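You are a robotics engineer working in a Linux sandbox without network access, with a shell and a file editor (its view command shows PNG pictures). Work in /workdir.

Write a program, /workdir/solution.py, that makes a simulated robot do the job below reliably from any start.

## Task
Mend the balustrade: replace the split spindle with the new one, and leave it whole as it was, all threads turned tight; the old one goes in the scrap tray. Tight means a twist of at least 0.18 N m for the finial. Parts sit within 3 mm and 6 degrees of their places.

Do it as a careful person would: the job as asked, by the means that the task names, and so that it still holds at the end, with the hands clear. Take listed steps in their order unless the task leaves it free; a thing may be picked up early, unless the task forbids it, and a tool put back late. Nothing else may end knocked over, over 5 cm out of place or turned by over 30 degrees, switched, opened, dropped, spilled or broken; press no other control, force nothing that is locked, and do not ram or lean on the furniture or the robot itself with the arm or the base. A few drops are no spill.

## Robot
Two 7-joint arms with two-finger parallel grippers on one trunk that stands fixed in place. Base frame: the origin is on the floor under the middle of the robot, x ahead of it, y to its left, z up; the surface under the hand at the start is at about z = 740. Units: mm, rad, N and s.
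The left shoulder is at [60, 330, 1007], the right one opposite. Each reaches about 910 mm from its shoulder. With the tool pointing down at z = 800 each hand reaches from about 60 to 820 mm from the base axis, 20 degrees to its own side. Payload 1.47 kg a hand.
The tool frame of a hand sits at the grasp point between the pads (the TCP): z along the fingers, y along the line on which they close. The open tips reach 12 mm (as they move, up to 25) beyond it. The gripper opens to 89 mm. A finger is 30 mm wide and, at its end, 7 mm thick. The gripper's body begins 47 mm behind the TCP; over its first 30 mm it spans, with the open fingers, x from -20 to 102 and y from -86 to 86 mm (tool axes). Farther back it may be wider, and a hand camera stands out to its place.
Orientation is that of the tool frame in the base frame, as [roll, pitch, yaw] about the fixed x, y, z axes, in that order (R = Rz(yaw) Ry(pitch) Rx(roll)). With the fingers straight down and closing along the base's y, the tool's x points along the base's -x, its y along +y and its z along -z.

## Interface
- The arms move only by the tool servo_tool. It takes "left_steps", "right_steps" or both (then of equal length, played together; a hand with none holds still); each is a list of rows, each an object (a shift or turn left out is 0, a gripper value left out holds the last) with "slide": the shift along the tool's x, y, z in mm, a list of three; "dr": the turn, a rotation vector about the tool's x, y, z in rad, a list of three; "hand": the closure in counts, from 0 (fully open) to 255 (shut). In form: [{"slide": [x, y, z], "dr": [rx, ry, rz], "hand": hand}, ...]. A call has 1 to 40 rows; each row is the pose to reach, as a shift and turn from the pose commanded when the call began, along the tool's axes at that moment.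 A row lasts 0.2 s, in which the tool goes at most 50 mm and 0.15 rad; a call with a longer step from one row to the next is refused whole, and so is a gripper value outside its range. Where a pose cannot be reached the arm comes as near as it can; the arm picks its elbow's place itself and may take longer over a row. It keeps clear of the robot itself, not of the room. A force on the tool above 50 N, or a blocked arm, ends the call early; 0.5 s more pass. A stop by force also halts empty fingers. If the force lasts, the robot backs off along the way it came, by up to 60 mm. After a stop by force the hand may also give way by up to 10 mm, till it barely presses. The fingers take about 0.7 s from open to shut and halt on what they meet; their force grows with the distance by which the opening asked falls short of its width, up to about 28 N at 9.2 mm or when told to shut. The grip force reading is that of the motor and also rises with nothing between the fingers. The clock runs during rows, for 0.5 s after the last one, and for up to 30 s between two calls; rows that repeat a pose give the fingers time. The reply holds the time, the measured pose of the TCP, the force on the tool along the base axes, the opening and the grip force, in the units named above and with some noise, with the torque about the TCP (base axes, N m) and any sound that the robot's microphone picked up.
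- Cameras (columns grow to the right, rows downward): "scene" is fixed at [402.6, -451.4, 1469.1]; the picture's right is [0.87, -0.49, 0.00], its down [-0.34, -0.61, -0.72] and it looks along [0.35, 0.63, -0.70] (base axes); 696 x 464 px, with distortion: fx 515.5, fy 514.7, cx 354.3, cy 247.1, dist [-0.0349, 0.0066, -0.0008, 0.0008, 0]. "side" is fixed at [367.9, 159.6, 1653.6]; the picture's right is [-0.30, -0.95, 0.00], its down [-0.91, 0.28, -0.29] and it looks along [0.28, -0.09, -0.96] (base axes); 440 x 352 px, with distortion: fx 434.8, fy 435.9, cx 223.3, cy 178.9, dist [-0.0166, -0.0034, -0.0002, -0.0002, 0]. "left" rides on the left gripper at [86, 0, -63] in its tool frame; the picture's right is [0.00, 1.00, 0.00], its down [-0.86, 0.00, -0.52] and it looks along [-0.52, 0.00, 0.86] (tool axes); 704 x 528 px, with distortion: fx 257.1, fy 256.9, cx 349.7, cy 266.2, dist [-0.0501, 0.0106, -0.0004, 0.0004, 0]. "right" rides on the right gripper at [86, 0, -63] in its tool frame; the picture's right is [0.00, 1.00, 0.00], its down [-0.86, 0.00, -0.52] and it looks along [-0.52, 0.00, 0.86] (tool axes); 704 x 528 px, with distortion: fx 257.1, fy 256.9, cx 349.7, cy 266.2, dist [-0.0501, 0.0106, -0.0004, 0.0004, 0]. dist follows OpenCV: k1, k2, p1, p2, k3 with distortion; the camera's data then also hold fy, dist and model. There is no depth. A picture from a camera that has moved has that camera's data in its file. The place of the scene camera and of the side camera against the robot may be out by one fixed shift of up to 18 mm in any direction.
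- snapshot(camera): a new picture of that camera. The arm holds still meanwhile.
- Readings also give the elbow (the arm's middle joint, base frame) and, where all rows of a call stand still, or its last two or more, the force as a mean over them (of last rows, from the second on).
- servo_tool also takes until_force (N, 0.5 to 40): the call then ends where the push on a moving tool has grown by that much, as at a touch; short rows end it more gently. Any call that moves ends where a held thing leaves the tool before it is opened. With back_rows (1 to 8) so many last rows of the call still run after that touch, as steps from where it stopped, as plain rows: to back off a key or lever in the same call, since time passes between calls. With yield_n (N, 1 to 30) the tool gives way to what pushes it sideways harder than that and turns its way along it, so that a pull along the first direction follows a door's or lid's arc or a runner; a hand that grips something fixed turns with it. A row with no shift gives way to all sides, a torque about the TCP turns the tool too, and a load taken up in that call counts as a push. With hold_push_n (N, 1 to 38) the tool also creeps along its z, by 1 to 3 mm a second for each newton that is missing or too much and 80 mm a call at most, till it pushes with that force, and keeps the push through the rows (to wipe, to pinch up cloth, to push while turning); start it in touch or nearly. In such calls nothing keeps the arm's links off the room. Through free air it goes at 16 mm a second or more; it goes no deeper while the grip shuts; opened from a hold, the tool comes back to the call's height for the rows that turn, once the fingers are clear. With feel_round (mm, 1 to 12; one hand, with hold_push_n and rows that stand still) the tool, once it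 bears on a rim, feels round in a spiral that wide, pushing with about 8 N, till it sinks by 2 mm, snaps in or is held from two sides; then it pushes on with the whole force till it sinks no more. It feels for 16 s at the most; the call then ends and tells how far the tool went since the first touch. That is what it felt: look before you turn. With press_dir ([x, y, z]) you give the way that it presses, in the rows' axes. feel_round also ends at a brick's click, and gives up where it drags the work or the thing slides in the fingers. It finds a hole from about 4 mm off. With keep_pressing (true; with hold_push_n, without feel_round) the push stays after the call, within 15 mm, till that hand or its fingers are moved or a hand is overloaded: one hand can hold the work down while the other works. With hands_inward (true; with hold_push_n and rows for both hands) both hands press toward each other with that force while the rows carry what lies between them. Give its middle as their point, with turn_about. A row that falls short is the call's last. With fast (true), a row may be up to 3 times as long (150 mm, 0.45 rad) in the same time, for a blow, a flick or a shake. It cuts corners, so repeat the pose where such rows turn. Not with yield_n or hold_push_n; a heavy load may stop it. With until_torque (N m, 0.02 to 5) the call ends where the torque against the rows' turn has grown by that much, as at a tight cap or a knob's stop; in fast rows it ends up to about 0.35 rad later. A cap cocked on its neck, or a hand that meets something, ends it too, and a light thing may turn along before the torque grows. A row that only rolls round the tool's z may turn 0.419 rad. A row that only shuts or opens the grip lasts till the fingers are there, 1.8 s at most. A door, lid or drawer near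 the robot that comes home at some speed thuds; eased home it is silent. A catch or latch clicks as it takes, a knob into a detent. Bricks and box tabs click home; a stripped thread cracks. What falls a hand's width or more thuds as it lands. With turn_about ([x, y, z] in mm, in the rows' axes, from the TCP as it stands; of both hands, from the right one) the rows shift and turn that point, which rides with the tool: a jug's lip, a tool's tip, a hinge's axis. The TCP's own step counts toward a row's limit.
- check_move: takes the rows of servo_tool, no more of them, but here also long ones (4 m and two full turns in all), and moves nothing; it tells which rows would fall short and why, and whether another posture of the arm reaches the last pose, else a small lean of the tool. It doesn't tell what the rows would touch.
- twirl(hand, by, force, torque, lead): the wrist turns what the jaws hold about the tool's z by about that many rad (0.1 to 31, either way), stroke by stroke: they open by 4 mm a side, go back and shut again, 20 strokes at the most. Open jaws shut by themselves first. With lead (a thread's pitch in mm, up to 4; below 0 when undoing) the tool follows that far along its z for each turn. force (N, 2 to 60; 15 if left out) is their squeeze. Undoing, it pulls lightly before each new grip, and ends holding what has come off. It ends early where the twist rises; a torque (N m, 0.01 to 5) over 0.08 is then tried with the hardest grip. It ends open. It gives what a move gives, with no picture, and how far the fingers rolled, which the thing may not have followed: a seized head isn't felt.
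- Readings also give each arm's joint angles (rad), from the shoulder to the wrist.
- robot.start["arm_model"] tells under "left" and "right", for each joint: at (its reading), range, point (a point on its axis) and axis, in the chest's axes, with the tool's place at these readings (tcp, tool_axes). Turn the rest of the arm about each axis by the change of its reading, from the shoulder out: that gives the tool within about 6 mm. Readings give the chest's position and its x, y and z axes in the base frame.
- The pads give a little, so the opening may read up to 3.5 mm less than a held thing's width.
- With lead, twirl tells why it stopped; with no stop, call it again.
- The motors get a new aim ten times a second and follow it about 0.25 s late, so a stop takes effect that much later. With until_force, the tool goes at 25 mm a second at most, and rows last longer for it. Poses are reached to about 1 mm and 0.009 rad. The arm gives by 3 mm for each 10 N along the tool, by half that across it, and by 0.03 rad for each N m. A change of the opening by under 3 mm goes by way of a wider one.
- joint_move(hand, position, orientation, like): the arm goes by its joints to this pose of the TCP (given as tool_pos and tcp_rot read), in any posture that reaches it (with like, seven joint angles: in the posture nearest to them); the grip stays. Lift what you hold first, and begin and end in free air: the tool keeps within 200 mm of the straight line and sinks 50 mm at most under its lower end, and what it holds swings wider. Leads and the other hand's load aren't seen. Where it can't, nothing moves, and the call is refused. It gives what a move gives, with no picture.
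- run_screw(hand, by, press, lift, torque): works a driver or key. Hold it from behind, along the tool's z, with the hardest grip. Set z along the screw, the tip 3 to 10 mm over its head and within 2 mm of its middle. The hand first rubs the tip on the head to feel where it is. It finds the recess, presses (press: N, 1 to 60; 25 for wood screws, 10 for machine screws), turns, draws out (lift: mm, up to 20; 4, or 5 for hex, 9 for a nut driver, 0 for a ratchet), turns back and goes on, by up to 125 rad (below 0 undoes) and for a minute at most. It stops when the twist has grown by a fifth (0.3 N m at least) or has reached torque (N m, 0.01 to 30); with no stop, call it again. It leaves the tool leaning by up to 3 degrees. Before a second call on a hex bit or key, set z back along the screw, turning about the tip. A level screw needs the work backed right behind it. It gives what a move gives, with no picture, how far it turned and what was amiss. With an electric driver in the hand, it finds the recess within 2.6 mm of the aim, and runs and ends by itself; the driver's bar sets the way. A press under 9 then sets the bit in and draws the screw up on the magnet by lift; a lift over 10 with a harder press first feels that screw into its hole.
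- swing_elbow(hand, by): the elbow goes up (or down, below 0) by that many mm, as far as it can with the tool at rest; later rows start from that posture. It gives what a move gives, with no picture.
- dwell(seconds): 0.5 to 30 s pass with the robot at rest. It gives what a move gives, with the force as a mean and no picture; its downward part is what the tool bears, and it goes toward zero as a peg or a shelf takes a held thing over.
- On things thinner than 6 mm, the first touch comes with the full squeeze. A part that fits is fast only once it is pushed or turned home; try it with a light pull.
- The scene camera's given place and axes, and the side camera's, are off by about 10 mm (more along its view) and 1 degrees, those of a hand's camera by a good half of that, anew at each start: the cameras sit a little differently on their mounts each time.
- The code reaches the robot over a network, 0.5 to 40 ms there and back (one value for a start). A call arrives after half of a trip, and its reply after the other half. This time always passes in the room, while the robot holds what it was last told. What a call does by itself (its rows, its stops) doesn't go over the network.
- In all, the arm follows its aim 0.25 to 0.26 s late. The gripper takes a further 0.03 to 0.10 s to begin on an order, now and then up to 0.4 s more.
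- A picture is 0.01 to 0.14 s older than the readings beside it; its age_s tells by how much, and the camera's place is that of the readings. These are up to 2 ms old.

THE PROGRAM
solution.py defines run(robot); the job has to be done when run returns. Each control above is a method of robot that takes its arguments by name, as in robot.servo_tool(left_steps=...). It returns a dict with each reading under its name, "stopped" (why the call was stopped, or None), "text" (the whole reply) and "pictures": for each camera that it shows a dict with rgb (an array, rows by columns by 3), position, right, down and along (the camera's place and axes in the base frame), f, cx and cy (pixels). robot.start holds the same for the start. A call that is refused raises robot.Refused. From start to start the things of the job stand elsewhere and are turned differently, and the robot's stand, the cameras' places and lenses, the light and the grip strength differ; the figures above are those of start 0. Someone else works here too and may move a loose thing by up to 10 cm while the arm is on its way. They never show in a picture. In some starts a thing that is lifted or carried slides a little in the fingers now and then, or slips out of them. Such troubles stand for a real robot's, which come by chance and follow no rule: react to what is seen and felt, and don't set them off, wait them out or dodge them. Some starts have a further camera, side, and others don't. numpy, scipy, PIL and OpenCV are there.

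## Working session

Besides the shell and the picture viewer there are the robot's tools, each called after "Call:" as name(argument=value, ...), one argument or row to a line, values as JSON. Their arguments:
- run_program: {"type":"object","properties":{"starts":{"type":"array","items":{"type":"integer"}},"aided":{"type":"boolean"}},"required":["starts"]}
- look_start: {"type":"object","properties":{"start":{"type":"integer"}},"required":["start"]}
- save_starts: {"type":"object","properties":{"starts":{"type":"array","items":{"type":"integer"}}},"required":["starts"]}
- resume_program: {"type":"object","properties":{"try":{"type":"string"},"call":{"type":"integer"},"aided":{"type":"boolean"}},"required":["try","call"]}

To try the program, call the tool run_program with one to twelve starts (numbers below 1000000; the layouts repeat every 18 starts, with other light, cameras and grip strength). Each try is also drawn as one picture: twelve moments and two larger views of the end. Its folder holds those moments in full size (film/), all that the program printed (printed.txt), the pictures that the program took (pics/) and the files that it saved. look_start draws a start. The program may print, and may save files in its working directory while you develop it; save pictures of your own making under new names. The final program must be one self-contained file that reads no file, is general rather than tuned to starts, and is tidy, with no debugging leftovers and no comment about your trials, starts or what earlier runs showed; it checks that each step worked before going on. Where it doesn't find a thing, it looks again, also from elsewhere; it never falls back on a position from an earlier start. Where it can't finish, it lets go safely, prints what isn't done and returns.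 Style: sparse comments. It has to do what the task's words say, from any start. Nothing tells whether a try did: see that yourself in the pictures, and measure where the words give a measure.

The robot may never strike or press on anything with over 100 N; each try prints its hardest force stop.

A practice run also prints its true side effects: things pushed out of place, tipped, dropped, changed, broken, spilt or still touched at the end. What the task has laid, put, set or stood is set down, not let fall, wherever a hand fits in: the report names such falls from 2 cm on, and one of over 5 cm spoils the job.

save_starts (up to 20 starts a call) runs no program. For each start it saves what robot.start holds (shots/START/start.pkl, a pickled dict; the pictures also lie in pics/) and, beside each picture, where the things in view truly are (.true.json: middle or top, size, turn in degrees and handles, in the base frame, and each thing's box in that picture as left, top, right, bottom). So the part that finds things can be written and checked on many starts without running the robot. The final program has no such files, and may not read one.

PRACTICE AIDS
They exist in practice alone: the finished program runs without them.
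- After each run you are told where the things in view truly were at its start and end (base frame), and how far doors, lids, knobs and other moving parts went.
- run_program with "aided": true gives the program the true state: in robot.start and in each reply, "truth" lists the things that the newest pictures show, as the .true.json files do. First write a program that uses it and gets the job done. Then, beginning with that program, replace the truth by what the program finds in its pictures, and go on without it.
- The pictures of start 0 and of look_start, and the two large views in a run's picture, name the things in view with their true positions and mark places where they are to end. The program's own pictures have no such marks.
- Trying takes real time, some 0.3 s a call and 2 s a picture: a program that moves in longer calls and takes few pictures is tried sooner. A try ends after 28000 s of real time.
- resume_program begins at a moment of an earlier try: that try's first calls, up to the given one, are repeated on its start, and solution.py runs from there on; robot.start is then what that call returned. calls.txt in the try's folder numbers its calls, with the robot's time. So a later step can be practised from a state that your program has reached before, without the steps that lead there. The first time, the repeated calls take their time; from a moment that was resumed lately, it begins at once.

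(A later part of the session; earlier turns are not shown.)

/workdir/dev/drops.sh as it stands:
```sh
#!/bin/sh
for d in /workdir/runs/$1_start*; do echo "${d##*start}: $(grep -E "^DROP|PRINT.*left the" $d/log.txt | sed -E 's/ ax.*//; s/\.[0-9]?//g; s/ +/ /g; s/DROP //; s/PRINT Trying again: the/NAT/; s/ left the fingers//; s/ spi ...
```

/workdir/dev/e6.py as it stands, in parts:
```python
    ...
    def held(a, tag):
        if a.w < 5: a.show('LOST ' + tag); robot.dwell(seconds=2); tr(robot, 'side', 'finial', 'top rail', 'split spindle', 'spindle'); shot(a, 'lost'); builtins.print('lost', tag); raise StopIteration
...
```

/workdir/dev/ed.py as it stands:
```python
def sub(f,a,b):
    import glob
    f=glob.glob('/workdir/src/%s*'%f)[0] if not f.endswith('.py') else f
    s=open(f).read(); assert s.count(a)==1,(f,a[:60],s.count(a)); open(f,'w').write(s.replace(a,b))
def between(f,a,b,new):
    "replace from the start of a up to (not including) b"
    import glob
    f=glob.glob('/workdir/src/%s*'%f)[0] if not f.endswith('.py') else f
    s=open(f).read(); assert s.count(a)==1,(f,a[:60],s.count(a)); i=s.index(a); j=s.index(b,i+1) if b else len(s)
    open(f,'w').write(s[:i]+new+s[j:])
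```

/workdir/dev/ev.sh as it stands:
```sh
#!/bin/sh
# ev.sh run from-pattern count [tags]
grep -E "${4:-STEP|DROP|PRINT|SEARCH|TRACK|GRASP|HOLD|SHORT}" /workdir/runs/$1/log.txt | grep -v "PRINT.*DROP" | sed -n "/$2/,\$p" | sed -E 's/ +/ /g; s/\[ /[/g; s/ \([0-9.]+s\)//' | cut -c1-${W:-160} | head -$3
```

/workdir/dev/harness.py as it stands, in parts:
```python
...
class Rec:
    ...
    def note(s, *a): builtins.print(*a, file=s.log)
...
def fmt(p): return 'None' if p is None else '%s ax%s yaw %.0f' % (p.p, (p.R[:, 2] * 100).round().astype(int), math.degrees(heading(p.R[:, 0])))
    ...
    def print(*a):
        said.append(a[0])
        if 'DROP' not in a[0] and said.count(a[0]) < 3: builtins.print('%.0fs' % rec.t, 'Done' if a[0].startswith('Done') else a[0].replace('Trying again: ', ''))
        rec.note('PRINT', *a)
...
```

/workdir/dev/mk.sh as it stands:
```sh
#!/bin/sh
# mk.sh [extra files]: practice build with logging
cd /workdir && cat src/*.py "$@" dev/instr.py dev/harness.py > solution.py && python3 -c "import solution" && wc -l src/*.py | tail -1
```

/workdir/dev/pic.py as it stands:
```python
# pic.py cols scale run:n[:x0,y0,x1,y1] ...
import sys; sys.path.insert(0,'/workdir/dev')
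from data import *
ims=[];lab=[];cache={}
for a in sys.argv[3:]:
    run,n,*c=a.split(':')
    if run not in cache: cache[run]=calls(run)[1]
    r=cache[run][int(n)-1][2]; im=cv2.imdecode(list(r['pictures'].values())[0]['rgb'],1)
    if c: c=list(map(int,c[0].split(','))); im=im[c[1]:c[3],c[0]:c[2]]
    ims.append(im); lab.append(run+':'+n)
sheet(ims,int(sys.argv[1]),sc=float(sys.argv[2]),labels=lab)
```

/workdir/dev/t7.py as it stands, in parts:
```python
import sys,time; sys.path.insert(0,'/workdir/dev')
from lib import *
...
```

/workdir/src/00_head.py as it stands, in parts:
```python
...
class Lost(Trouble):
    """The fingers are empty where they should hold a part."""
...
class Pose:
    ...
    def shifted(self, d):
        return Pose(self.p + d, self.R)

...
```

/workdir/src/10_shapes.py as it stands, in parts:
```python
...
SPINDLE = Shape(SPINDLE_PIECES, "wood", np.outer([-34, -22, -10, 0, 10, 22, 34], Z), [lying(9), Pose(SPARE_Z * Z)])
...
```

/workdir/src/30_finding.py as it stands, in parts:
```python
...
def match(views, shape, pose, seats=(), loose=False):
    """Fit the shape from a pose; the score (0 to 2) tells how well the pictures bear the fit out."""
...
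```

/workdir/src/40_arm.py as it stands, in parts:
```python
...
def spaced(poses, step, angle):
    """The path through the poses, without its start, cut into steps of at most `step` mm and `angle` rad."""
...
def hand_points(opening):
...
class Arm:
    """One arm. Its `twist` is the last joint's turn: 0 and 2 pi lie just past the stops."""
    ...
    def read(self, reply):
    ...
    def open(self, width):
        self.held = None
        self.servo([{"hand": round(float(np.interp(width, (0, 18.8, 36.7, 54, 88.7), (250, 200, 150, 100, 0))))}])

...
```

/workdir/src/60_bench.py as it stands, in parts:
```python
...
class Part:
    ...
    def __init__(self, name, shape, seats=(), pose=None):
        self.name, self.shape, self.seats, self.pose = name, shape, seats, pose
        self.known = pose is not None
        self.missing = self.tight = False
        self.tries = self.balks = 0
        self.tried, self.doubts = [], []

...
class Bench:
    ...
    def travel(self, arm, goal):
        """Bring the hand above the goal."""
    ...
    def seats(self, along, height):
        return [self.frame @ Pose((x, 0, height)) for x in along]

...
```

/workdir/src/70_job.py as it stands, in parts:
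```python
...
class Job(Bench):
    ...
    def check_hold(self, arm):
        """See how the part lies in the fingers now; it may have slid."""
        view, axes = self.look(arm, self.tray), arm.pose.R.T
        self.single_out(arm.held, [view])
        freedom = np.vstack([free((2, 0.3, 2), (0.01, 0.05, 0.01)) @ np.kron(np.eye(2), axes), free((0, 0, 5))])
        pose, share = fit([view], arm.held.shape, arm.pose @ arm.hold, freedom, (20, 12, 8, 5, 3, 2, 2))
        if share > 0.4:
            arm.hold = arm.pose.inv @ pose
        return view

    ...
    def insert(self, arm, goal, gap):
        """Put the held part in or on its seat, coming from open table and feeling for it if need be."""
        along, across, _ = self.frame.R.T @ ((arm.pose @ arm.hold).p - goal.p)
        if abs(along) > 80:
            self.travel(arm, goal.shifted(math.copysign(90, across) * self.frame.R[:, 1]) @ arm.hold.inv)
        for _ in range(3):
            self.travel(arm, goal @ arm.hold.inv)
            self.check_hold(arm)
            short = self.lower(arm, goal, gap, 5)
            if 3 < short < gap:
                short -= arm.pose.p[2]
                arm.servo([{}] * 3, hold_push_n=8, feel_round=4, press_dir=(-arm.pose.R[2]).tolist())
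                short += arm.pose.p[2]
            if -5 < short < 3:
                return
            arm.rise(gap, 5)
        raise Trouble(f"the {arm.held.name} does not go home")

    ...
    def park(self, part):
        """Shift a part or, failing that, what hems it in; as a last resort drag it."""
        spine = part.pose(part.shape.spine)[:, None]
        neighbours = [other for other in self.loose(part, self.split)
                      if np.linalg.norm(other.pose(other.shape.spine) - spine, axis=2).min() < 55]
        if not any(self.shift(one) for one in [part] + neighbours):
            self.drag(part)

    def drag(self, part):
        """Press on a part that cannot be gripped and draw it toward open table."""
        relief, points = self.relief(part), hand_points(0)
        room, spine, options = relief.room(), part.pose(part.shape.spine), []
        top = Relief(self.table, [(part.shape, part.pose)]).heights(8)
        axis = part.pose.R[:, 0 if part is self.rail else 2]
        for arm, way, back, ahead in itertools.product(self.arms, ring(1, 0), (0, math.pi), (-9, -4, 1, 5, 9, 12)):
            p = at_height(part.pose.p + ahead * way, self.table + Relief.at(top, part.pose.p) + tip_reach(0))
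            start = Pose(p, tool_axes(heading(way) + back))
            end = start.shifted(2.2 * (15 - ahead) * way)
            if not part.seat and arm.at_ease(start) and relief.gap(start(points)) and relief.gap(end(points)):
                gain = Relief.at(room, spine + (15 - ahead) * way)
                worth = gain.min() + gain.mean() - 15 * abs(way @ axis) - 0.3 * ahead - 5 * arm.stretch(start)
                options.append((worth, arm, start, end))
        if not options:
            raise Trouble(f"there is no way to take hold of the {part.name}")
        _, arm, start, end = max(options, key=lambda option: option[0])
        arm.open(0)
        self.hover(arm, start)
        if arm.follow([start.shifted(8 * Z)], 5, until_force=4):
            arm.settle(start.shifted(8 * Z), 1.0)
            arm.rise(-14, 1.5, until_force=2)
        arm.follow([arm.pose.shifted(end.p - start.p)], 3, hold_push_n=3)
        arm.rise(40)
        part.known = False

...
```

Call:
run_program(
  starts=[43,45,46,55,75,49,61,62,65,68],
  aided=true,
)

```text
start 43: the program ran to its end; ended at 936 s after 554 calls; force stops 0; side effects: none; picture: runs/020_start43/film.png
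truly, at the start (base frame, mm): spindle middle [610.0, 200.0, 805.0], turned -90.0 degrees; spindle middle [610.0, 145.0, 805.0], turned -90.0 degrees; spindle middle [610.0, 90.0, 805.0], turned -90.0 degrees; spindle middle [570.0, -172.0, 793.0], turned -90.0 degrees; spindle middle [610.0, -20.0, 805.0], turned -90.0 degrees; top rail middle [610.0, 90.0, 848.0], turned -90.0 degrees; finial middle [610.0, 255.0, 875.0], turned -90.0 degrees; finial middle [610.0, -75.0, 875.0], turned -90.0 degrees; split spindle middle [610.0, 35.0, 805.0], turned -90.0 degrees; scrap tray top [721.0, -73.0, 744.0], turned -9.0 degrees; copper cup pull middle [630.0, -290.0, 752.0], turned 0.0 degrees; copper cup pull middle [630.0, -365.0, 752.0], turned 0.0 degrees; scrap tray middle [721.0, -73.0, 751.0], turned -9.0 degrees
truly, at the end (base frame, mm): spindle middle [610.0, 200.0, 805.0], turned -90.0 degrees; spindle middle [610.0, 145.0, 805.0], turned -90.0 degrees; spindle middle [610.0, 90.0, 805.0], turned -90.0 degrees; spindle middle [610.0, 36.0, 805.0], turned -90.0 degrees; top rail middle [610.0, 90.0, 848.0], turned -90.0 degrees; finial middle [610.0, 255.0, 875.0], turned 177.0 degrees; finial middle [610.0, -75.0, 875.0], turned -84.0 degrees; scrap tray top [721.0, -73.0, 744.0], turned -9.0 degrees; copper cup pull middle [630.0, -290.0, 752.0], turned 0.0 degrees; copper cup pull middle [630.0, -365.0, 752.0], turned 0.0 degrees
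936s Done

start 45: the program ran to its end; ended at 1068 s after 606 calls; force stops 0; side effects: none; picture: runs/020_start45/film.png
truly, at the start (base frame, mm): spindle middle [610.0, 200.0, 805.0], turned -90.0 degrees; spindle middle [610.0, 145.0, 805.0], turned -90.0 degrees; spindle middle [610.0, 90.0, 805.0], turned -90.0 degrees; spindle middle [570.0, -172.0, 793.0], turned -90.0 degrees; spindle middle [610.0, -20.0, 805.0], turned -90.0 degrees; top rail middle [610.0, 90.0, 848.0], turned -90.0 degrees; finial middle [610.0, 255.0, 875.0], turned -90.0 degrees; finial middle [610.0, -75.0, 875.0], turned -90.0 degrees; split spindle middle [610.0, 35.0, 805.0], turned -90.0 degrees; scrap tray top [420.0, -14.0, 744.0], turned 29.0 degrees; scrap tray middle [420.0, -14.0, 751.0], turned 29.0 degrees
truly, at the end (base frame, mm): spindle middle [610.0, 200.0, 805.0], turned -79.0 degrees; spindle middle [610.0, 145.0, 805.0], turned -79.0 degrees; spindle middle [610.0, 90.0, 805.0], turned -90.0 degrees; spindle middle [610.0, 35.0, 805.0], turned 102.0 degrees; spindle middle [610.0, -20.0, 805.0], turned -89.0 degrees; top rail middle [611.0, 90.0, 848.0], turned -90.0 degrees; finial middle [610.0, 255.0, 875.0], turned -99.0 degrees; finial middle [610.0, -75.0, 875.0], turned 52.0 degrees; split spindle middle [423.0, -16.0, 753.0], turned -152.0 degrees; scrap tray top [420.0, -14.0, 744.0], turned 29.0 degrees; copper cup pull middle [630.0, -290.0, 752.0], turned 0.0 degrees; scrap tray middle [420.0, -14.0, 751.0], turned 29.0 degrees; copper cup pull middle [630.0, -365.0, 752.0], turned 0.0 degrees
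1068s Done

start 46: the program ran to its end; ended at 823 s after 505 calls; force stops 0; side effects: none; picture: runs/020_start46/film.png
truly, at the start (base frame, mm): spindle middle [660.0, 250.0, 805.0], turned -90.0 degrees; spindle middle [660.0, 195.0, 805.0], turned -90.0 degrees; spindle middle [660.0, 140.0, 805.0], turned -90.0 degrees; spindle middle [620.0, -122.0, 793.0], turned -90.0 degrees; spindle middle [660.0, 30.0, 805.0], turned -90.0 degrees; top rail middle [660.0, 140.0, 848.0], turned -90.0 degrees; finial middle [660.0, 305.0, 875.0], turned -90.0 degrees; finial middle [660.0, -25.0, 875.0], turned -90.0 degrees; split spindle middle [660.0, 85.0, 805.0], turned -90.0 degrees; scrap tray top [749.0, -119.0, 744.0], turned -86.0 degrees
truly, at the end (base frame, mm): spindle middle [660.0, 250.0, 805.0], turned -90.0 degrees; spindle middle [660.0, 195.0, 805.0], turned -90.0 degrees; spindle middle [660.0, 140.0, 805.0], turned -90.0 degrees; spindle middle [660.0, 85.0, 805.0], turned -90.0 degrees; spindle middle [660.0, 30.0, 805.0], turned -90.0 degrees; top rail middle [660.0, 141.0, 848.0], turned -90.0 degrees; finial middle [660.0, 305.0, 875.0], turned -97.0 degrees; finial middle [660.0, -25.0, 875.0], turned -88.0 degrees; split spindle middle [745.0, -116.0, 753.0], turned 122.0 degrees; scrap tray top [750.0, -119.0, 744.0], turned -86.0 degrees; copper cup pull middle [680.0, -240.0, 752.0], turned 0.0 degrees; copper cup pull middle [680.0, -315.0, 752.0], turned 0.0 degrees
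823s Done

start 55: the program ran to its end; ended at 993 s after 585 calls; force stops 0; side effects: none; picture: runs/020_start55/film.png
truly, at the start (base frame, mm): spindle middle [660.0, 200.0, 805.0], turned -90.0 degrees; spindle middle [660.0, 145.0, 805.0], turned -90.0 degrees; spindle middle [660.0, 90.0, 805.0], turned -90.0 degrees; spindle middle [620.0, -172.0, 793.0], turned -90.0 degrees; spindle middle [660.0, -20.0, 805.0], turned -90.0 degrees; top rail middle [660.0, 90.0, 848.0], turned -90.0 degrees; finial middle [660.0, 255.0, 875.0], turned -90.0 degrees; finial middle [660.0, -75.0, 875.0], turned -90.0 degrees; split spindle middle [660.0, 35.0, 805.0], turned -90.0 degrees; scrap tray top [828.0, -165.0, 744.0], turned -153.0 degrees
truly, at the end (base frame, mm): spindle middle [660.0, 200.0, 805.0], turned -90.0 degrees; spindle middle [660.0, 145.0, 805.0], turned -90.0 degrees; spindle middle [660.0, 90.0, 805.0], turned -90.0 degrees; spindle middle [660.0, 36.0, 805.0], turned -69.0 degrees; spindle middle [660.0, -20.0, 805.0], turned -90.0 degrees; top rail middle [660.0, 90.0, 848.0], turned -90.0 degrees; finial middle [660.0, 255.0, 875.0], turned 35.0 degrees; finial middle [660.0, -75.0, 875.0], turned -86.0 degrees; split spindle middle [827.0, -165.0, 753.0], turned -125.0 degrees; scrap tray top [828.0, -165.0, 744.0], turned -153.0 degrees; copper cup pull middle [680.0, -290.0, 752.0], turned 0.0 degrees; copper cup pull middle [680.0, -365.0, 752.0], turned 0.0 degrees
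993s Done

start 75: the program ran to its end; ended at 610 s after 367 calls; force stops 0; side effects: none; picture: runs/020_start75/film.png
truly, at the start (base frame, mm): spindle middle [660.0, 300.0, 805.0], turned -90.0 degrees; spindle middle [660.0, 245.0, 805.0], turned -90.0 degrees; spindle middle [660.0, 190.0, 805.0], turned -90.0 degrees; spindle middle [620.0, -72.0, 793.0], turned -90.0 degrees; spindle middle [660.0, 80.0, 805.0], turned -90.0 degrees; top rail middle [660.0, 190.0, 848.0], turned -90.0 degrees; finial middle [660.0, 355.0, 875.0], turned -90.0 degrees; finial middle [660.0, 25.0, 875.0], turned -90.0 degrees; split spindle middle [660.0, 135.0, 805.0], turned -90.0 degrees; scrap tray top [790.0, -69.0, 744.0], turned -30.0 degrees; copper cup pull middle [680.0, -190.0, 752.0], turned 0.0 degrees
truly, at the end (base frame, mm): spindle middle [660.0, 300.0, 805.0], turned -90.0 degrees; spindle middle [660.0, 245.0, 805.0], turned -90.0 degrees; spindle middle [660.0, 190.0, 805.0], turned -90.0 degrees; spindle middle [607.0, 176.0, 749.0], turned 19.0 degrees; spindle middle [660.0, 80.0, 805.0], turned -90.0 degrees; top rail middle [580.0, 193.0, 754.0], turned -89.0 degrees; finial middle [540.0, 250.0, 760.0], turned -88.0 degrees; finial middle [520.0, 50.0, 760.0], turned -75.0 degrees; split spindle middle [788.0, -68.0, 753.0], turned 122.0 degrees; scrap tray top [790.0, -69.0, 744.0], turned -30.0 degrees; copper cup pull middle [680.0, -265.0, 752.0], turned 0.0 degrees; copper cup pull middle [680.0, -190.0, 752.0], turned 0.0 degrees
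447s there is no way to take hold of the new spindle.
462s there is no way to take hold of the new spindle.
610s Stopped: the new spindle could not be handled. Not done: five sound spindles in place; rail on; both finials on and tightened.

start 49: the program ran to its end; ended at 829 s after 475 calls; force stops 0; side effects: none; picture: runs/020_start49/film.png
truly, at the start (base frame, mm): spindle middle [610.0, 200.0, 805.0], turned -90.0 degrees; spindle middle [610.0, 145.0, 805.0], turned -90.0 degrees; spindle middle [610.0, 90.0, 805.0], turned -90.0 degrees; spindle middle [570.0, -172.0, 793.0], turned -90.0 degrees; spindle middle [610.0, -20.0, 805.0], turned -90.0 degrees; top rail middle [610.0, 90.0, 848.0], turned -90.0 degrees; finial middle [610.0, 255.0, 875.0], turned -90.0 degrees; finial middle [610.0, -75.0, 875.0], turned -90.0 degrees; split spindle middle [610.0, 35.0, 805.0], turned -90.0 degrees; scrap tray top [758.0, -107.0, 744.0], turned -100.0 degrees
truly, at the end (base frame, mm): spindle middle [610.0, 200.0, 805.0], turned -90.0 degrees; spindle middle [610.0, 145.0, 805.0], turned -90.0 degrees; spindle middle [610.0, 90.0, 805.0], turned -90.0 degrees; spindle middle [610.0, 35.0, 805.0], turned -92.0 degrees; spindle middle [610.0, -20.0, 805.0], turned -90.0 degrees; top rail middle [610.0, 89.0, 848.0], turned -90.0 degrees; finial middle [610.0, 255.0, 875.0], turned -100.0 degrees; finial middle [610.0, -75.0, 875.0], turned -87.0 degrees; split spindle middle [753.0, -102.0, 753.0], turned 109.0 degrees; scrap tray top [758.0, -107.0, 744.0], turned -100.0 degrees; copper cup pull middle [630.0, -290.0, 752.0], turned 0.0 degrees; copper cup pull middle [630.0, -365.0, 752.0], turned 0.0 degrees
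829s Done

start 61: the program ran to its end; ended at 852 s after 488 calls; force stops 0; side effects: none; picture: runs/020_start61/film.png
truly, at the start (base frame, mm): spindle middle [610.0, 200.0, 805.0], turned -90.0 degrees; spindle middle [610.0, 145.0, 805.0], turned -90.0 degrees; spindle middle [610.0, 90.0, 805.0], turned -90.0 degrees; spindle middle [570.0, -172.0, 793.0], turned -90.0 degrees; spindle middle [610.0, -20.0, 805.0], turned -90.0 degrees; top rail middle [610.0, 90.0, 848.0], turned -90.0 degrees; finial middle [610.0, 255.0, 875.0], turned -90.0 degrees; finial middle [610.0, -75.0, 875.0], turned -90.0 degrees; split spindle middle [610.0, 35.0, 805.0], turned -90.0 degrees; scrap tray top [721.0, -73.0, 744.0], turned -9.0 degrees
truly, at the end (base frame, mm): spindle middle [610.0, 200.0, 805.0], turned -90.0 degrees; spindle middle [610.0, 145.0, 805.0], turned -90.0 degrees; spindle middle [610.0, 90.0, 805.0], turned -90.0 degrees; spindle middle [610.0, 35.0, 805.0], turned -90.0 degrees; spindle middle [610.0, -20.0, 805.0], turned -90.0 degrees; top rail middle [610.0, 89.0, 848.0], turned -90.0 degrees; finial middle [610.0, 255.0, 875.0], turned -99.0 degrees; finial middle [610.0, -75.0, 875.0], turned -82.0 degrees; split spindle middle [724.0, -71.0, 753.0], turned 142.0 degrees; scrap tray top [721.0, -73.0, 744.0], turned -9.0 degrees; copper cup pull middle [630.0, -290.0, 752.0], turned 0.0 degrees; copper cup pull middle [630.0, -365.0, 752.0], turned 0.0 degrees
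852s Done

start 62: the program ran to its end; ended at 1084 s after 649 calls; force stops 0; side effects: none; picture: runs/020_start62/film.png
truly, at the start (base frame, mm): spindle middle [610.0, 200.0, 805.0], turned -90.0 degrees; spindle middle [610.0, 145.0, 805.0], turned -90.0 degrees; spindle middle [610.0, 90.0, 805.0], turned -90.0 degrees; spindle middle [570.0, -172.0, 793.0], turned -90.0 degrees; spindle middle [610.0, -20.0, 805.0], turned -90.0 degrees; top rail middle [610.0, 90.0, 848.0], turned -90.0 degrees; finial middle [610.0, 255.0, 875.0], turned -90.0 degrees; finial middle [610.0, -75.0, 875.0], turned -90.0 degrees; split spindle middle [610.0, 35.0, 805.0], turned -90.0 degrees; scrap tray top [721.0, -22.0, 744.0], turned -2.0 degrees; copper cup pull middle [630.0, -290.0, 752.0], turned 0.0 degrees; copper cup pull middle [630.0, -365.0, 752.0], turned 0.0 degrees; scrap tray middle [721.0, -22.0, 751.0], turned -2.0 degrees
truly, at the end (base frame, mm): spindle middle [610.0, 200.0, 805.0], turned -90.0 degrees; spindle middle [610.0, 145.0, 805.0], turned -90.0 degrees; spindle middle [610.0, 90.0, 805.0], turned -90.0 degrees; spindle middle [610.0, 35.0, 805.0], turned -90.0 degrees; spindle middle [610.0, -20.0, 805.0], turned -90.0 degrees; top rail middle [609.0, 90.0, 848.0], turned -90.0 degrees; finial middle [610.0, 255.0, 875.0], turned 57.0 degrees; finial middle [610.0, -75.0, 875.0], turned -91.0 degrees; split spindle middle [720.0, -23.0, 753.0], turned 178.0 degrees; scrap tray top [721.0, -22.0, 744.0], turned -2.0 degrees; copper cup pull middle [630.0, -290.0, 752.0], turned 0.0 degrees; copper cup pull middle [630.0, -365.0, 752.0], turned 0.0 degrees
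164s the finial left the fingers.
1084s Done

start 65: the program ran to its end; ended at 893 s after 510 calls; force stops 0; side effects: none; picture: runs/020_start65/film.png
truly, at the start (base frame, mm): spindle middle [610.0, 200.0, 805.0], turned -90.0 degrees; spindle middle [610.0, 145.0, 805.0], turned -90.0 degrees; spindle middle [610.0, 90.0, 805.0], turned -90.0 degrees; spindle middle [570.0, -172.0, 793.0], turned -90.0 degrees; spindle middle [610.0, -20.0, 805.0], turned -90.0 degrees; top rail middle [610.0, 90.0, 848.0], turned -90.0 degrees; finial middle [610.0, 255.0, 875.0], turned -90.0 degrees; finial middle [610.0, -75.0, 875.0], turned -90.0 degrees; split spindle middle [610.0, 35.0, 805.0], turned -90.0 degrees; scrap tray top [479.0, 50.0, 744.0], turned -135.0 degrees; scrap tray middle [479.0, 50.0, 751.0], turned -135.0 degrees; copper cup pull middle [630.0, -290.0, 752.0], turned 0.0 degrees; leaflet middle [767.0, -28.0, 873.0], turned -86.0 degrees; copper cup pull middle [630.0, -365.0, 752.0], turned 0.0 degrees
truly, at the end (base frame, mm): spindle middle [610.0, 200.0, 805.0], turned -90.0 degrees; spindle middle [610.0, 145.0, 805.0], turned -90.0 degrees; spindle middle [610.0, 90.0, 805.0], turned -90.0 degrees; spindle middle [610.0, 35.0, 805.0], turned -46.0 degrees; spindle middle [610.0, -20.0, 805.0], turned -90.0 degrees; top rail middle [609.0, 89.0, 848.0], turned -90.0 degrees; finial middle [610.0, 255.0, 875.0], turned -99.0 degrees; finial middle [610.0, -75.0, 875.0], turned -85.0 degrees; split spindle middle [479.0, 49.0, 753.0], turned -135.0 degrees; scrap tray top [479.0, 50.0, 744.0], turned -135.0 degrees; scrap tray middle [479.0, 50.0, 751.0], turned -135.0 degrees; copper cup pull middle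 [630.0, -290.0, 752.0], turned 0.0 degrees; copper cup pull middle [630.0, -365.0, 752.0], turned 0.0 degrees
893s Done

start 68: the program ran to its end; ended at 959 s after 655 calls; force stops 0; side effects: none; picture: runs/020_start68/film.png
truly, at the start (base frame, mm): spindle middle [610.0, 200.0, 805.0], turned -90.0 degrees; spindle middle [610.0, 145.0, 805.0], turned -90.0 degrees; spindle middle [610.0, 90.0, 805.0], turned -90.0 degrees; spindle middle [570.0, -172.0, 793.0], turned -90.0 degrees; spindle middle [610.0, -20.0, 805.0], turned -90.0 degrees; top rail middle [610.0, 90.0, 848.0], turned -90.0 degrees; finial middle [610.0, 255.0, 875.0], turned -90.0 degrees; finial middle [610.0, -75.0, 875.0], turned -90.0 degrees; split spindle middle [610.0, 35.0, 805.0], turned -90.0 degrees; scrap tray top [407.0, 58.0, 744.0], turned 14.0 degrees; scrap tray middle [407.0, 58.0, 751.0], turned 14.0 degrees
truly, at the end (base frame, mm): spindle middle [610.0, 200.0, 805.0], turned -90.0 degrees; spindle middle [610.0, 145.0, 805.0], turned -90.0 degrees; spindle middle [610.0, 90.0, 805.0], turned -90.0 degrees; spindle middle [610.0, 35.0, 805.0], turned 125.0 degrees; spindle middle [610.0, -20.0, 805.0], turned -90.0 degrees; top rail middle [610.0, 89.0, 848.0], turned -90.0 degrees; finial middle [610.0, 255.0, 875.0], turned -98.0 degrees; finial middle [610.0, -75.0, 875.0], turned -87.0 degrees; split spindle middle [408.0, 57.0, 753.0], turned 43.0 degrees; scrap tray top [407.0, 58.0, 744.0], turned 14.0 degrees; scrap tray middle [407.0, 58.0, 751.0], turned 14.0 degrees; copper cup pull middle [630.0, -290.0, 752.0], turned 0.0 degrees; copper cup pull middle [630.0, -365.0, 752.0], turned 0.0 degrees; leaflet middle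 [793.0, 227.0, 873.0], turned -104.0 degrees
959s Done
```

```bash
cd /workdir; cat src/*.py > dev/keep/run020_clean.py; sh dev/drops.sh 020; sh dev/ev.sh 020_start75 "DROP new" 36; ls runs/020_start43/film | tail -1; grep snapshot runs/020_start43/log.txt | tail -5; grep snapshot runs/020_start75/log.txt | tail -1
```

```text
43: rail [576 90 894];finial [462 152 836];finial [462 152 796];finial [402 42 786]; ey 376 0
45: finial [597 -82 907];rail [610 90 867];rail [489 151 891];new [545 -67 840]; ey 395 0
46: rail [643 141 893]; ey 361 0
49: rail [407 89 793];rail [531 90 861]; ey 394 0
55: finial [641 252 908];split [505 26 811 ];split [485 -7 811];split [509 -44 824]; ey 380 0
61: rail [474 90 810];split [496 -15 817];split [526 -46 865]; ey 370 0
62: NAT finial;rail [541 66 865];finial [358 -11 779];finial [334 -39 774];finial [446 123 825]; ey 389 0
65: rail [379 89 791];split [503 -59 817];split [460 68 793];new [549 -85 825]; ey 392 0
68: rail [488 85 828 ];split [441 11 816];new [549 35 825 ];new [ 320 -180 760]; ey 382 0
75: rail [558 189 836];new [570 135 835]; ey 352 0
DROP new spindle [570.9 135.4 835.7] ax[0 1 100] yaw 135
STEP find new spindle
SEARCH new spindle 0.00 [617.1 184.9 749.2] ax[-33 94 0] yaw 109 [51, 50] ERR [0.1 -0.1 0.2] true yaw 19.0 tilt 90
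SEARCH new spindle 1.88 [617.1 184.7 749.2] ax[-33 94 0] yaw 109 [98, 98] ERR [0.1 -0.3 0.2] true yaw 19.0 tilt 90
STEP find spindle
TRACK spindle unsure [660. 189.7 805.7] ax[0 -1 100] yaw 90 [] ERR [-0. -0.3 0.7] true yaw -90.0 tilt 0
TRACK spindle OK [660.1 189.9 805.6] ax[0 0 100] yaw 90 [99] ERR [0.1 -0.1 0.6] true yaw -90.0 tilt 0
TRACK spindle OK [659.9 244.9 805.7] ax[0 0 100] yaw 90 [100] ERR [-0.1 -0.1 0.7] true yaw -90.0 tilt 0
TRACK spindle OK [660.1 299.9 805.4] ax[0 0 100] yaw 90 [99] ERR [0.1 -0.1 0.4] true yaw -90.0 tilt 0
TRACK spindle unsure [659.8 80. 805.7] ax[0 0 100] yaw 90 [] ERR [-0.2 -0. 0.7] true yaw -90.0 tilt 0
STEP find spindle
TRACK spindle unsure [659.8 80. 805.7] ax[0 0 100] yaw 90 [] ERR [-0.2 -0. 0.7] true yaw -90.0 tilt 0
TRACK spindle OK [659.9 80. 805.4] ax[0 0 100] yaw 90 [99] ERR [-0.1 0. 0.4] true yaw -90.0 tilt 0
STEP replace new spindle
GRASP None
STEP park new spindle
STEP shift new spindle
GRASP None
STEP shift rail
GRASP None
STEP drag new spindle
STEP find new spindle
SEARCH new spindle 0.00 [612.3 180.8 749.2] ax[-32 95 0] yaw 109 [44, 43] ERR [0.3 -0.2 0.2] true yaw 19.0 tilt 90
SEARCH new spindle 1.78 [611.7 180.6 749.2] ax[-33 94 0] yaw 109 [91, 90] ERR [-0.3 -0.4 0.2] true yaw 19.0 tilt 90
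STEP replace new spindle
GRASP None
STEP park new spindle
STEP shift new spindle
GRASP None
STEP shift rail
GRASP None
STEP drag new spindle
STEP find new spindle
SEARCH new spindle 0.00 [617.7 182.2 749.2] ax[-32 95 0] yaw 109 [98, 20] ERR [0.7 0.2 0.2] true yaw 19.0 tilt 90
SEARCH new spindle 1.85 [617.1 182.3 749.2] ax[-33 95 0] yaw 109 [94, 94] ERR [0.1 0.3 0.2] true yaw 19.0 tilt 90
STEP replace new spindle
11_936s.png
#542 snapshot r look<look<inspect 
#543 snapshot r look<look<find<inspect 
#544 snapshot r look<look<find<inspect 
#546 snapshot r look<look<find<inspect 
#551 snapshot l look<look<inspect 
#363 snapshot l look<look<recover 
```

```bash
cd /workdir; grep -B1 "SEARCH new spindle 1.88" runs/020_start75/log.txt | head -1;  sh dev/ev.sh 020_start75 "DROP rail" 5; python3 dev/pic.py 3 0.62 020_start43:542 020_start43:546 020_start75:$(grep -B1 "SEARCH new spindle 1.88" runs/020_start75/log.txt | head -1 | cut -d' ' -f1 | cut -c2-)
```

```text
#217 snapshot l look<look<find<round_up 
DROP rail [558. 189.6 836.6] ax[0 0 100] yaw 92
STEP find rail
SEARCH rail 0.00 [580.1 201.2 754.2] ax[100 1 0] yaw 91 [76, 75] ERR [0.1 8.2 0.2] true yaw -89.0 tilt 90
SEARCH rail 1.86 [581. 192.2 753.4] ax[100 1 5] yaw 91 [94, 86] ERR [1. -0.8 -0.6] true yaw -89.0 tilt 90
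STEP find spindle
```

View /workdir/v/a.png

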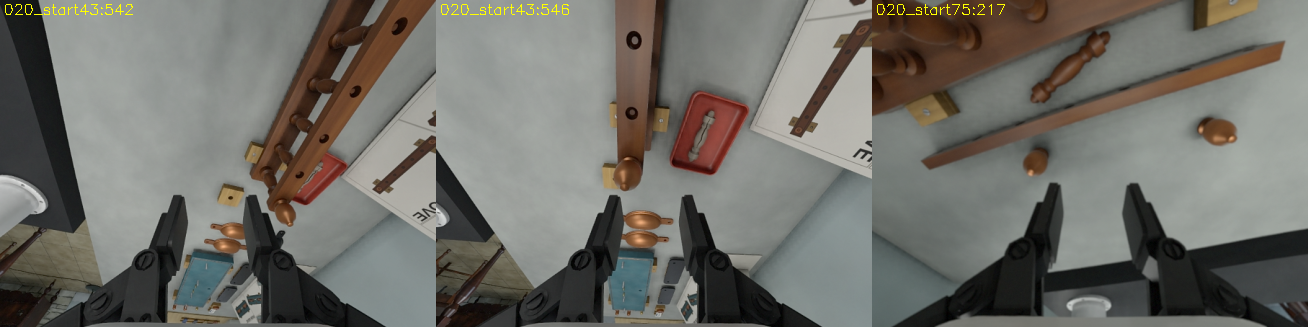

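```bash
cd /workdir; cat > /tmp/t.py <<'EOF'
import re,glob,collections,numpy as np
D=collections.defaultdict(list)
for f in sorted(glob.glob('runs/01[89]*/log.txt')+glob.glob('runs/02*/log.txt')):
    L=open(f).read().split('\n')
    for i,l in enumerate(L):
        m=re.match(r'HOLD (.*?) \[(.*?)\] ax\[(.*?)\] yaw \S+ \[(.*?)\] ERR \[(.*?)\]',l)
        if m:
            e=np.array(m.group(5).split(),float); sh=int(m.group(4).split(',')[-1])
            s=next((x for x in L[i:i+25] if x.startswith('SHORT')),'S 0').split()[1]
            D[m.group(1)].append((sh,*np.abs(e),float(s)))
            if sh<45 or np.abs(e).max()>2.5 or (abs(float(s))>3 and 'split' not in l): print(f[5:-8],re.sub(' +',' ',l)[:120],s)
for k,v in D.items(): v=np.array(v); print(k,len(v),'share min/med',v[:,0].min(),np.median(v[:,0]),'err max',v[:,1:4].max(0),'short',v[:,4].min(),v[:,4].max())
EOF
python3 /tmp/t.py; grep -h "TRACK.*gone" runs/01[89]*/log.txt runs/020*/log.txt | sed -E 's/ +/ /g; s/ax.*ERR//' | cut -c1-100
```

```text
018_start20 HOLD new spindle [ 0. 0. 22.] ax[ 0 0 -100] yaw 180 [33] ERR [-1.3 -0.8 0.8] true yaw -60.0 tilt 0 (0.1s) 6.5
018_start24 HOLD new spindle [ 0. 0. 22.] ax[ 0 0 -100] yaw 180 [35] ERR [ 0.3 -0.3 0.5] true yaw -60.0 tilt 0 (0.1s) 0.1
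018_start27 HOLD new spindle [ 0. 0. 22.] ax[ 0 0 -100] yaw 180 [29] ERR [0.2 0.3 0.6] true yaw -60.0 tilt 0 (0.1s) 0.2
018_start27 HOLD rail [-0.2 -0.2 21.6] ax[ 1 0 -100] yaw -180 [99] ERR [-0.1 0.5 -0.4] true yaw -90.0 tilt 0 (0.1s) 19.5
018_start28 HOLD new spindle [ 0.1 -0. 14.4] ax[ 61 0 -79] yaw -180 [92] ERR [-1. -0.3 0.7] true yaw -105.0 tilt 0 (0.2s) 5.5
018_start29 HOLD split spindle [-1.6 -0. 11.7] ax[ 71 0 -70] yaw -180 [68] ERR [-0.9 0.2 2.9] true yaw 74.0 tilt 82 (0.1s) 8.6
018_start29 HOLD new spindle [ 0. 0. 22.] ax[ 0 0 -100] yaw 180 [21] ERR [ 0.1 -0. 0.3] true yaw -45.0 tilt 0 (0.1s) 0.8
018_start32 HOLD new spindle [ 0.2 0. 22.6] ax[ 0 0 -100] yaw 180 [42] ERR [ 0.4 -0.6 0.6] true yaw -60.0 tilt 0 (0.1s) 0.2
018_start33 HOLD new spindle [ 0. 0. 22.] ax[ 0 0 -100] yaw 180 [22] ERR [-0.2 -0.1 1.5] true yaw -60.0 tilt 0 (0.1s) 6.1
018_start33 HOLD finial [ 0.4 0.3 10.3] ax[ 0 0 -100] yaw 180 [73] ERR [ 0.5 -0.9 0.3] true yaw -70.0 tilt 1 (0.1s) 5.5
018_start33 HOLD finial [ 0.4 -0.3 10.9] ax[ 1 0 -100] yaw 180 [80] ERR [ 0.5 1.2 -0.5] true yaw -67.0 tilt 0 (0.1s) 5.2
018_start34 HOLD new spindle [ 0. 0. 22.] ax[ 0 0 -100] yaw 180 [27] ERR [ 0.2 -0.2 1.1] true yaw -60.0 tilt 0 (0.1s) 0.6
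018_start36 HOLD new spindle [ 0. 0. 22.] ax[ 0 0 -100] yaw 180 [38] ERR [0.1 0.1 0.7] true yaw -60.0 tilt 0 (0.1s) 0.9
018_start36 HOLD rail [-0.6 0.2 23.1] ax[ 0 0 -100] yaw -180 [92] ERR [-0.2 0.4 0. ] true yaw -90.0 tilt 0 (0.2s) 24.2
018_start40 HOLD split spindle [ 0. 0. 14.] ax[-72 0 -70] yaw 180 [39] ERR [ 0.3 -0. 1.1] true yaw 104.0 tilt 82 (0.1s) 5.7
018_start57 HOLD finial [ 0.5 0. 10.1] ax[ 1 0 -100] yaw -180 [84] ERR [ 1.4 -0.3 1.3] true yaw -74.0 tilt 0 (0.1s) 6.1
019_start43 HOLD new spindle [ 0. 0. 22.] ax[ 0 0 -100] yaw 180 [32] ERR [-0.1 -0. 0.3] true yaw -90.0 tilt 0 (0.1s) 0.2
019_start45 HOLD split spindle [ 1. 0.3 18.1] ax[-100 0 2] yaw 0 [35] ERR [ 0.5 -0.4 0.6] true yaw -86.0 tilt 101 (0.1s) 0.5
019_start45 HOLD new spindle [ 0. 0. 22.] ax[ 0 0 -100] yaw 180 [29] ERR [ 0.3 0.9 -0.7] true yaw -76.0 tilt 1 (0.1s) -0.3
019_start45 HOLD rail [ 0.9 0.4 12.4] ax[ 6 0 -100] yaw 180 [87] ERR [-0.6 -3.7 -0.8] true yaw -90.0 tilt 4 (0.1s) 23.1
019_start45 HOLD rail [-0.2 0.5 25.4] ax[ 0 0 -100] yaw 180 [97] ERR [-0.8 1.3 -0.2] true yaw -90.0 tilt 0 (0.1s) 23.6
019_start47 HOLD new spindle [ 0. 0. 22.] ax[ 0 0 -100] yaw 180 [15] ERR [ 0. -0.6 0.9] true yaw -60.0 tilt 1 (0.1s) 0.4
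019_start48 HOLD new spindle [-0.5 0.1 22.4] ax[ 0 0 -100] yaw -180 [41] ERR [0.1 0.3 0.1] true yaw -90.0 tilt 1 (0.1s) -0.2
019_start48 HOLD rail [-0.7 0.4 21.5] ax[ 0 0 -100] yaw 180 [99] ERR [0. 0.6 0.4] true yaw -90.0 tilt 0 (0.1s) 10.3
019_start48 HOLD finial [ 1.4 0.3 12.2] ax[ -1 0 -100] yaw -180 [68] ERR [ 0.1 -0.2 0.5] true yaw 102.0 tilt 0 (0.1s) 5.4
019_start55 HOLD new spindle [ 0. 0. 22.] ax[ 0 0 -100] yaw 180 [31] ERR [-0.7 -0.1 0.5] true yaw -90.0 tilt 1 (0.1s) 5.1
019_start75 HOLD finial [-0.4 -0.2 7.8] ax[ 1 0 -100] yaw -180 [75] ERR [ 0.5 -0.1 0.5] true yaw -84.0 tilt 0 (0.1s) 3.1
019_start75 HOLD rail [-0.7 -0.2 21.4] ax[ -1 0 -100] yaw 180 [99] ERR [ -0.2 -53.1 0.6] true yaw -90.0 tilt 0 (0.1s) 5.7
019_start75 HOLD rail [-1.1 -0.2 21.1] ax[ -7 0 -100] yaw -179 [97] ERR [ -0.1 -53.3 4. ] true yaw -90.0 tilt 4 (0.1s) 0.2
020_start43 HOLD new spindle [ 0. 0. 22.] ax[ 0 0 -100] yaw 180 [36] ERR [-0.9 -0.1 0.3] true yaw -89.0 tilt 1 (0.1s) 0.5
020_start45 HOLD split spindle [ 1.4 -0. 16.1] ax[ 72 0 -69] yaw -180 [62] ERR [-0.5 0.9 -2.8] true yaw -151.0 tilt 81 (0.1s) 3.0
020_start46 HOLD rail [-0.5 0.3 24.2] ax[ 0 0 -100] yaw -180 [100] ERR [-0.8 0.2 0.5] true yaw -90.0 tilt 0 (0.2s) 22.1
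020_start49 HOLD new spindle [-0.8 0.1 24.8] ax[ 2 0 -100] yaw 180 [44] ERR [-0.5 -0. -1.9] true yaw -91.0 tilt 0 (0.1s) 4.1
020_start55 HOLD new spindle [ 0. 0. 22.] ax[ 0 0 -100] yaw 180 [34] ERR [-0.6 -0.3 1. ] true yaw -75.0 tilt 0 (0.1s) 5.6
020_start61 HOLD finial [ 0.5 -0.2 10. ] ax[ 0 0 -100] yaw -180 [76] ERR [-0.8 -0.3 0. ] true yaw -61.0 tilt 0 (0.1s) 5.0
020_start62 HOLD finial [0. 0. 8.] ax[ 0 0 -100] yaw 180 [24] ERR [ 8.4 -5.3 47. ] true yaw -67.0 tilt 26 (0.1s) 0
020_start62 HOLD new spindle [ 0. 0. 22.] ax[ 0 0 -100] yaw 180 [0] ERR [0.5 0.5 1.5] true yaw -90.0 tilt 0 (0.1s) 1.0
020_start65 HOLD new spindle [ 0. 0. 22.] ax[ 0 0 -100] yaw 180 [0] ERR [-0.2 0.4 1.1] true yaw -46.0 tilt 0 (0.1s) 1.0
020_start75 HOLD finial [-0.7 -0. 7.4] ax[ 1 0 -100] yaw -180 [73] ERR [ 0.3 -0.4 0.8] true yaw -83.0 tilt 0 (0.1s) 7.6
finial 233 share min/med 24.0 74.0 err max [ 8.4  5.3 47. ] short -0.7 7.6
rail 55 share min/med 50.0 95.0 err max [ 0.8 53.3  4. ] short -0.3 24.2
split spindle 47 share min/med 35.0 64.0 err max [1.5 2.3 2.9] short -6.0 34.0
new spindle 39 share min/med 0.0 45.0 err max [1.3 0.9 1.9] short -0.7 6.5
TRACK split spindle gone [696.8 79.1 753.2]  [22.8 -2.9 0.2] true yaw -12.0 tilt 90 (0.0s)
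TRACK finial gone [356.5 251.5 754.4]  [70.5 49.5 0.4] true yaw -83.0 tilt 89 (0.0s)
TRACK finial gone [520.7 249.8 760.6]  [ 9.7 -0.2 0.6] true yaw -77.0 tilt 0 (0.1s)
```

```bash
cd /workdir; cat > /tmp/e.py <<'EOF'
import sys; sys.path.insert(0,'/workdir/dev')
from ed import *
sub('60', "self.tries = self.balks = 0", "self.tries = self.balks = self.drags = 0")
sub('70', """            self.drag(part)

""", """            self.drag(min([part] + neighbours, key=lambda one: one.drags))

""")
sub('70', """        relief, points = self.relief(part), hand_points(0)
""", """        part.drags += 1
        relief, points = self.relief(part), hand_points(0)
""")
sub('70', "        if share > 0.4:\n", "        if share > 0.5:\n")
between('70', "        along, across, _ = self.frame.R.T", "            self.travel(arm, goal @ arm.hold.inv)\n", '''        along, across, _ = self.frame.R.T @ ((arm.pose @ arm.hold).p - goal.p)
        for _ in range(3):
            if abs(along) > 80 or arm.held.shape is SPINDLE:
                self.travel(arm, goal.shifted(math.copysign(90, across + 30) * self.frame.R[:, 1]) @ arm.hold.inv)
                self.check_hold(arm)
''')
EOF
python3 /tmp/e.py; sed -n '/def insert/,/def let_go/p' src/70_job.py
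cat > dev/m3.py <<'EOF'

def meddle(rec, wrap_):
    rng = np.random.default_rng(int(abs(rec.start['left_tool_pos'][0] * 1000 + rec.start['right_tool_pos'][1] * 10)) + SEED)
    real, st, count = Arm.follow, dict(part=None, at=None, n=0), {}
    def follow(arm, poses, step=30, **o):
        part = arm.held
        if part is not st['part']:
            ok = part and st['n'] < MOST and count.get(id(part), 0) < 2 and rng.random() < CHANCE[part.name.split()[-1]]
            st.update(part=part, at=rng.uniform(*RANGE) if ok else None)
        if part and st['at']:
            path = [arm.pose] + spaced([arm.pose] + list(poses), min(step, 4), 0.145)
            off = np.array([abs((p @ arm.hold).p[0] - part.seats[0].p[0]) for p in path]) > st['at']
            if off.any() and not off.all():
                k = int(np.flatnonzero(off != off[0])[0]); st['at'] = None
                if not real(arm, path[k:0:-4][::-1], step, **o): return False
                st['n'] += 1; count[id(part)] = count.get(id(part), 0) + 1; rec.note('DROP', part.name, fmt(arm.pose @ arm.hold))
                arm.open(arm.opening + 14)
                raise Lost('DROP ' + part.name)
        return real(arm, poses, step, **o)
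    Arm.follow = follow
SEED, CHANCE, MOST, RANGE = 0, dict(finial=0.25, rail=0.75, spindle=0.3), 4, (2, 60)
EOF
sh dev/mk.sh dev/m3.py
```

```text
    def insert(self, arm, goal, gap):
        """Put the held part in or on its seat, coming from open table and feeling for it if need be."""
        along, across, _ = self.frame.R.T @ ((arm.pose @ arm.hold).p - goal.p)
        for _ in range(3):
            if abs(along) > 80 or arm.held.shape is SPINDLE:
                self.travel(arm, goal.shifted(math.copysign(90, across + 30) * self.frame.R[:, 1]) @ arm.hold.inv)
                self.check_hold(arm)
            self.travel(arm, goal @ arm.hold.inv)
            self.check_hold(arm)
            short = self.lower(arm, goal, gap, 5)
            if 3 < short < gap:
                short -= arm.pose.p[2]
                arm.servo([{}] * 3, hold_push_n=8, feel_round=4, press_dir=(-arm.pose.R[2]).tolist())
                short += arm.pose.p[2]
            if -5 < short < 3:
                return
            arm.rise(gap, 5)
        raise Trouble(f"the {arm.held.name} does not go home")

    def let_go(self, arm, pose):
 1612 total
```

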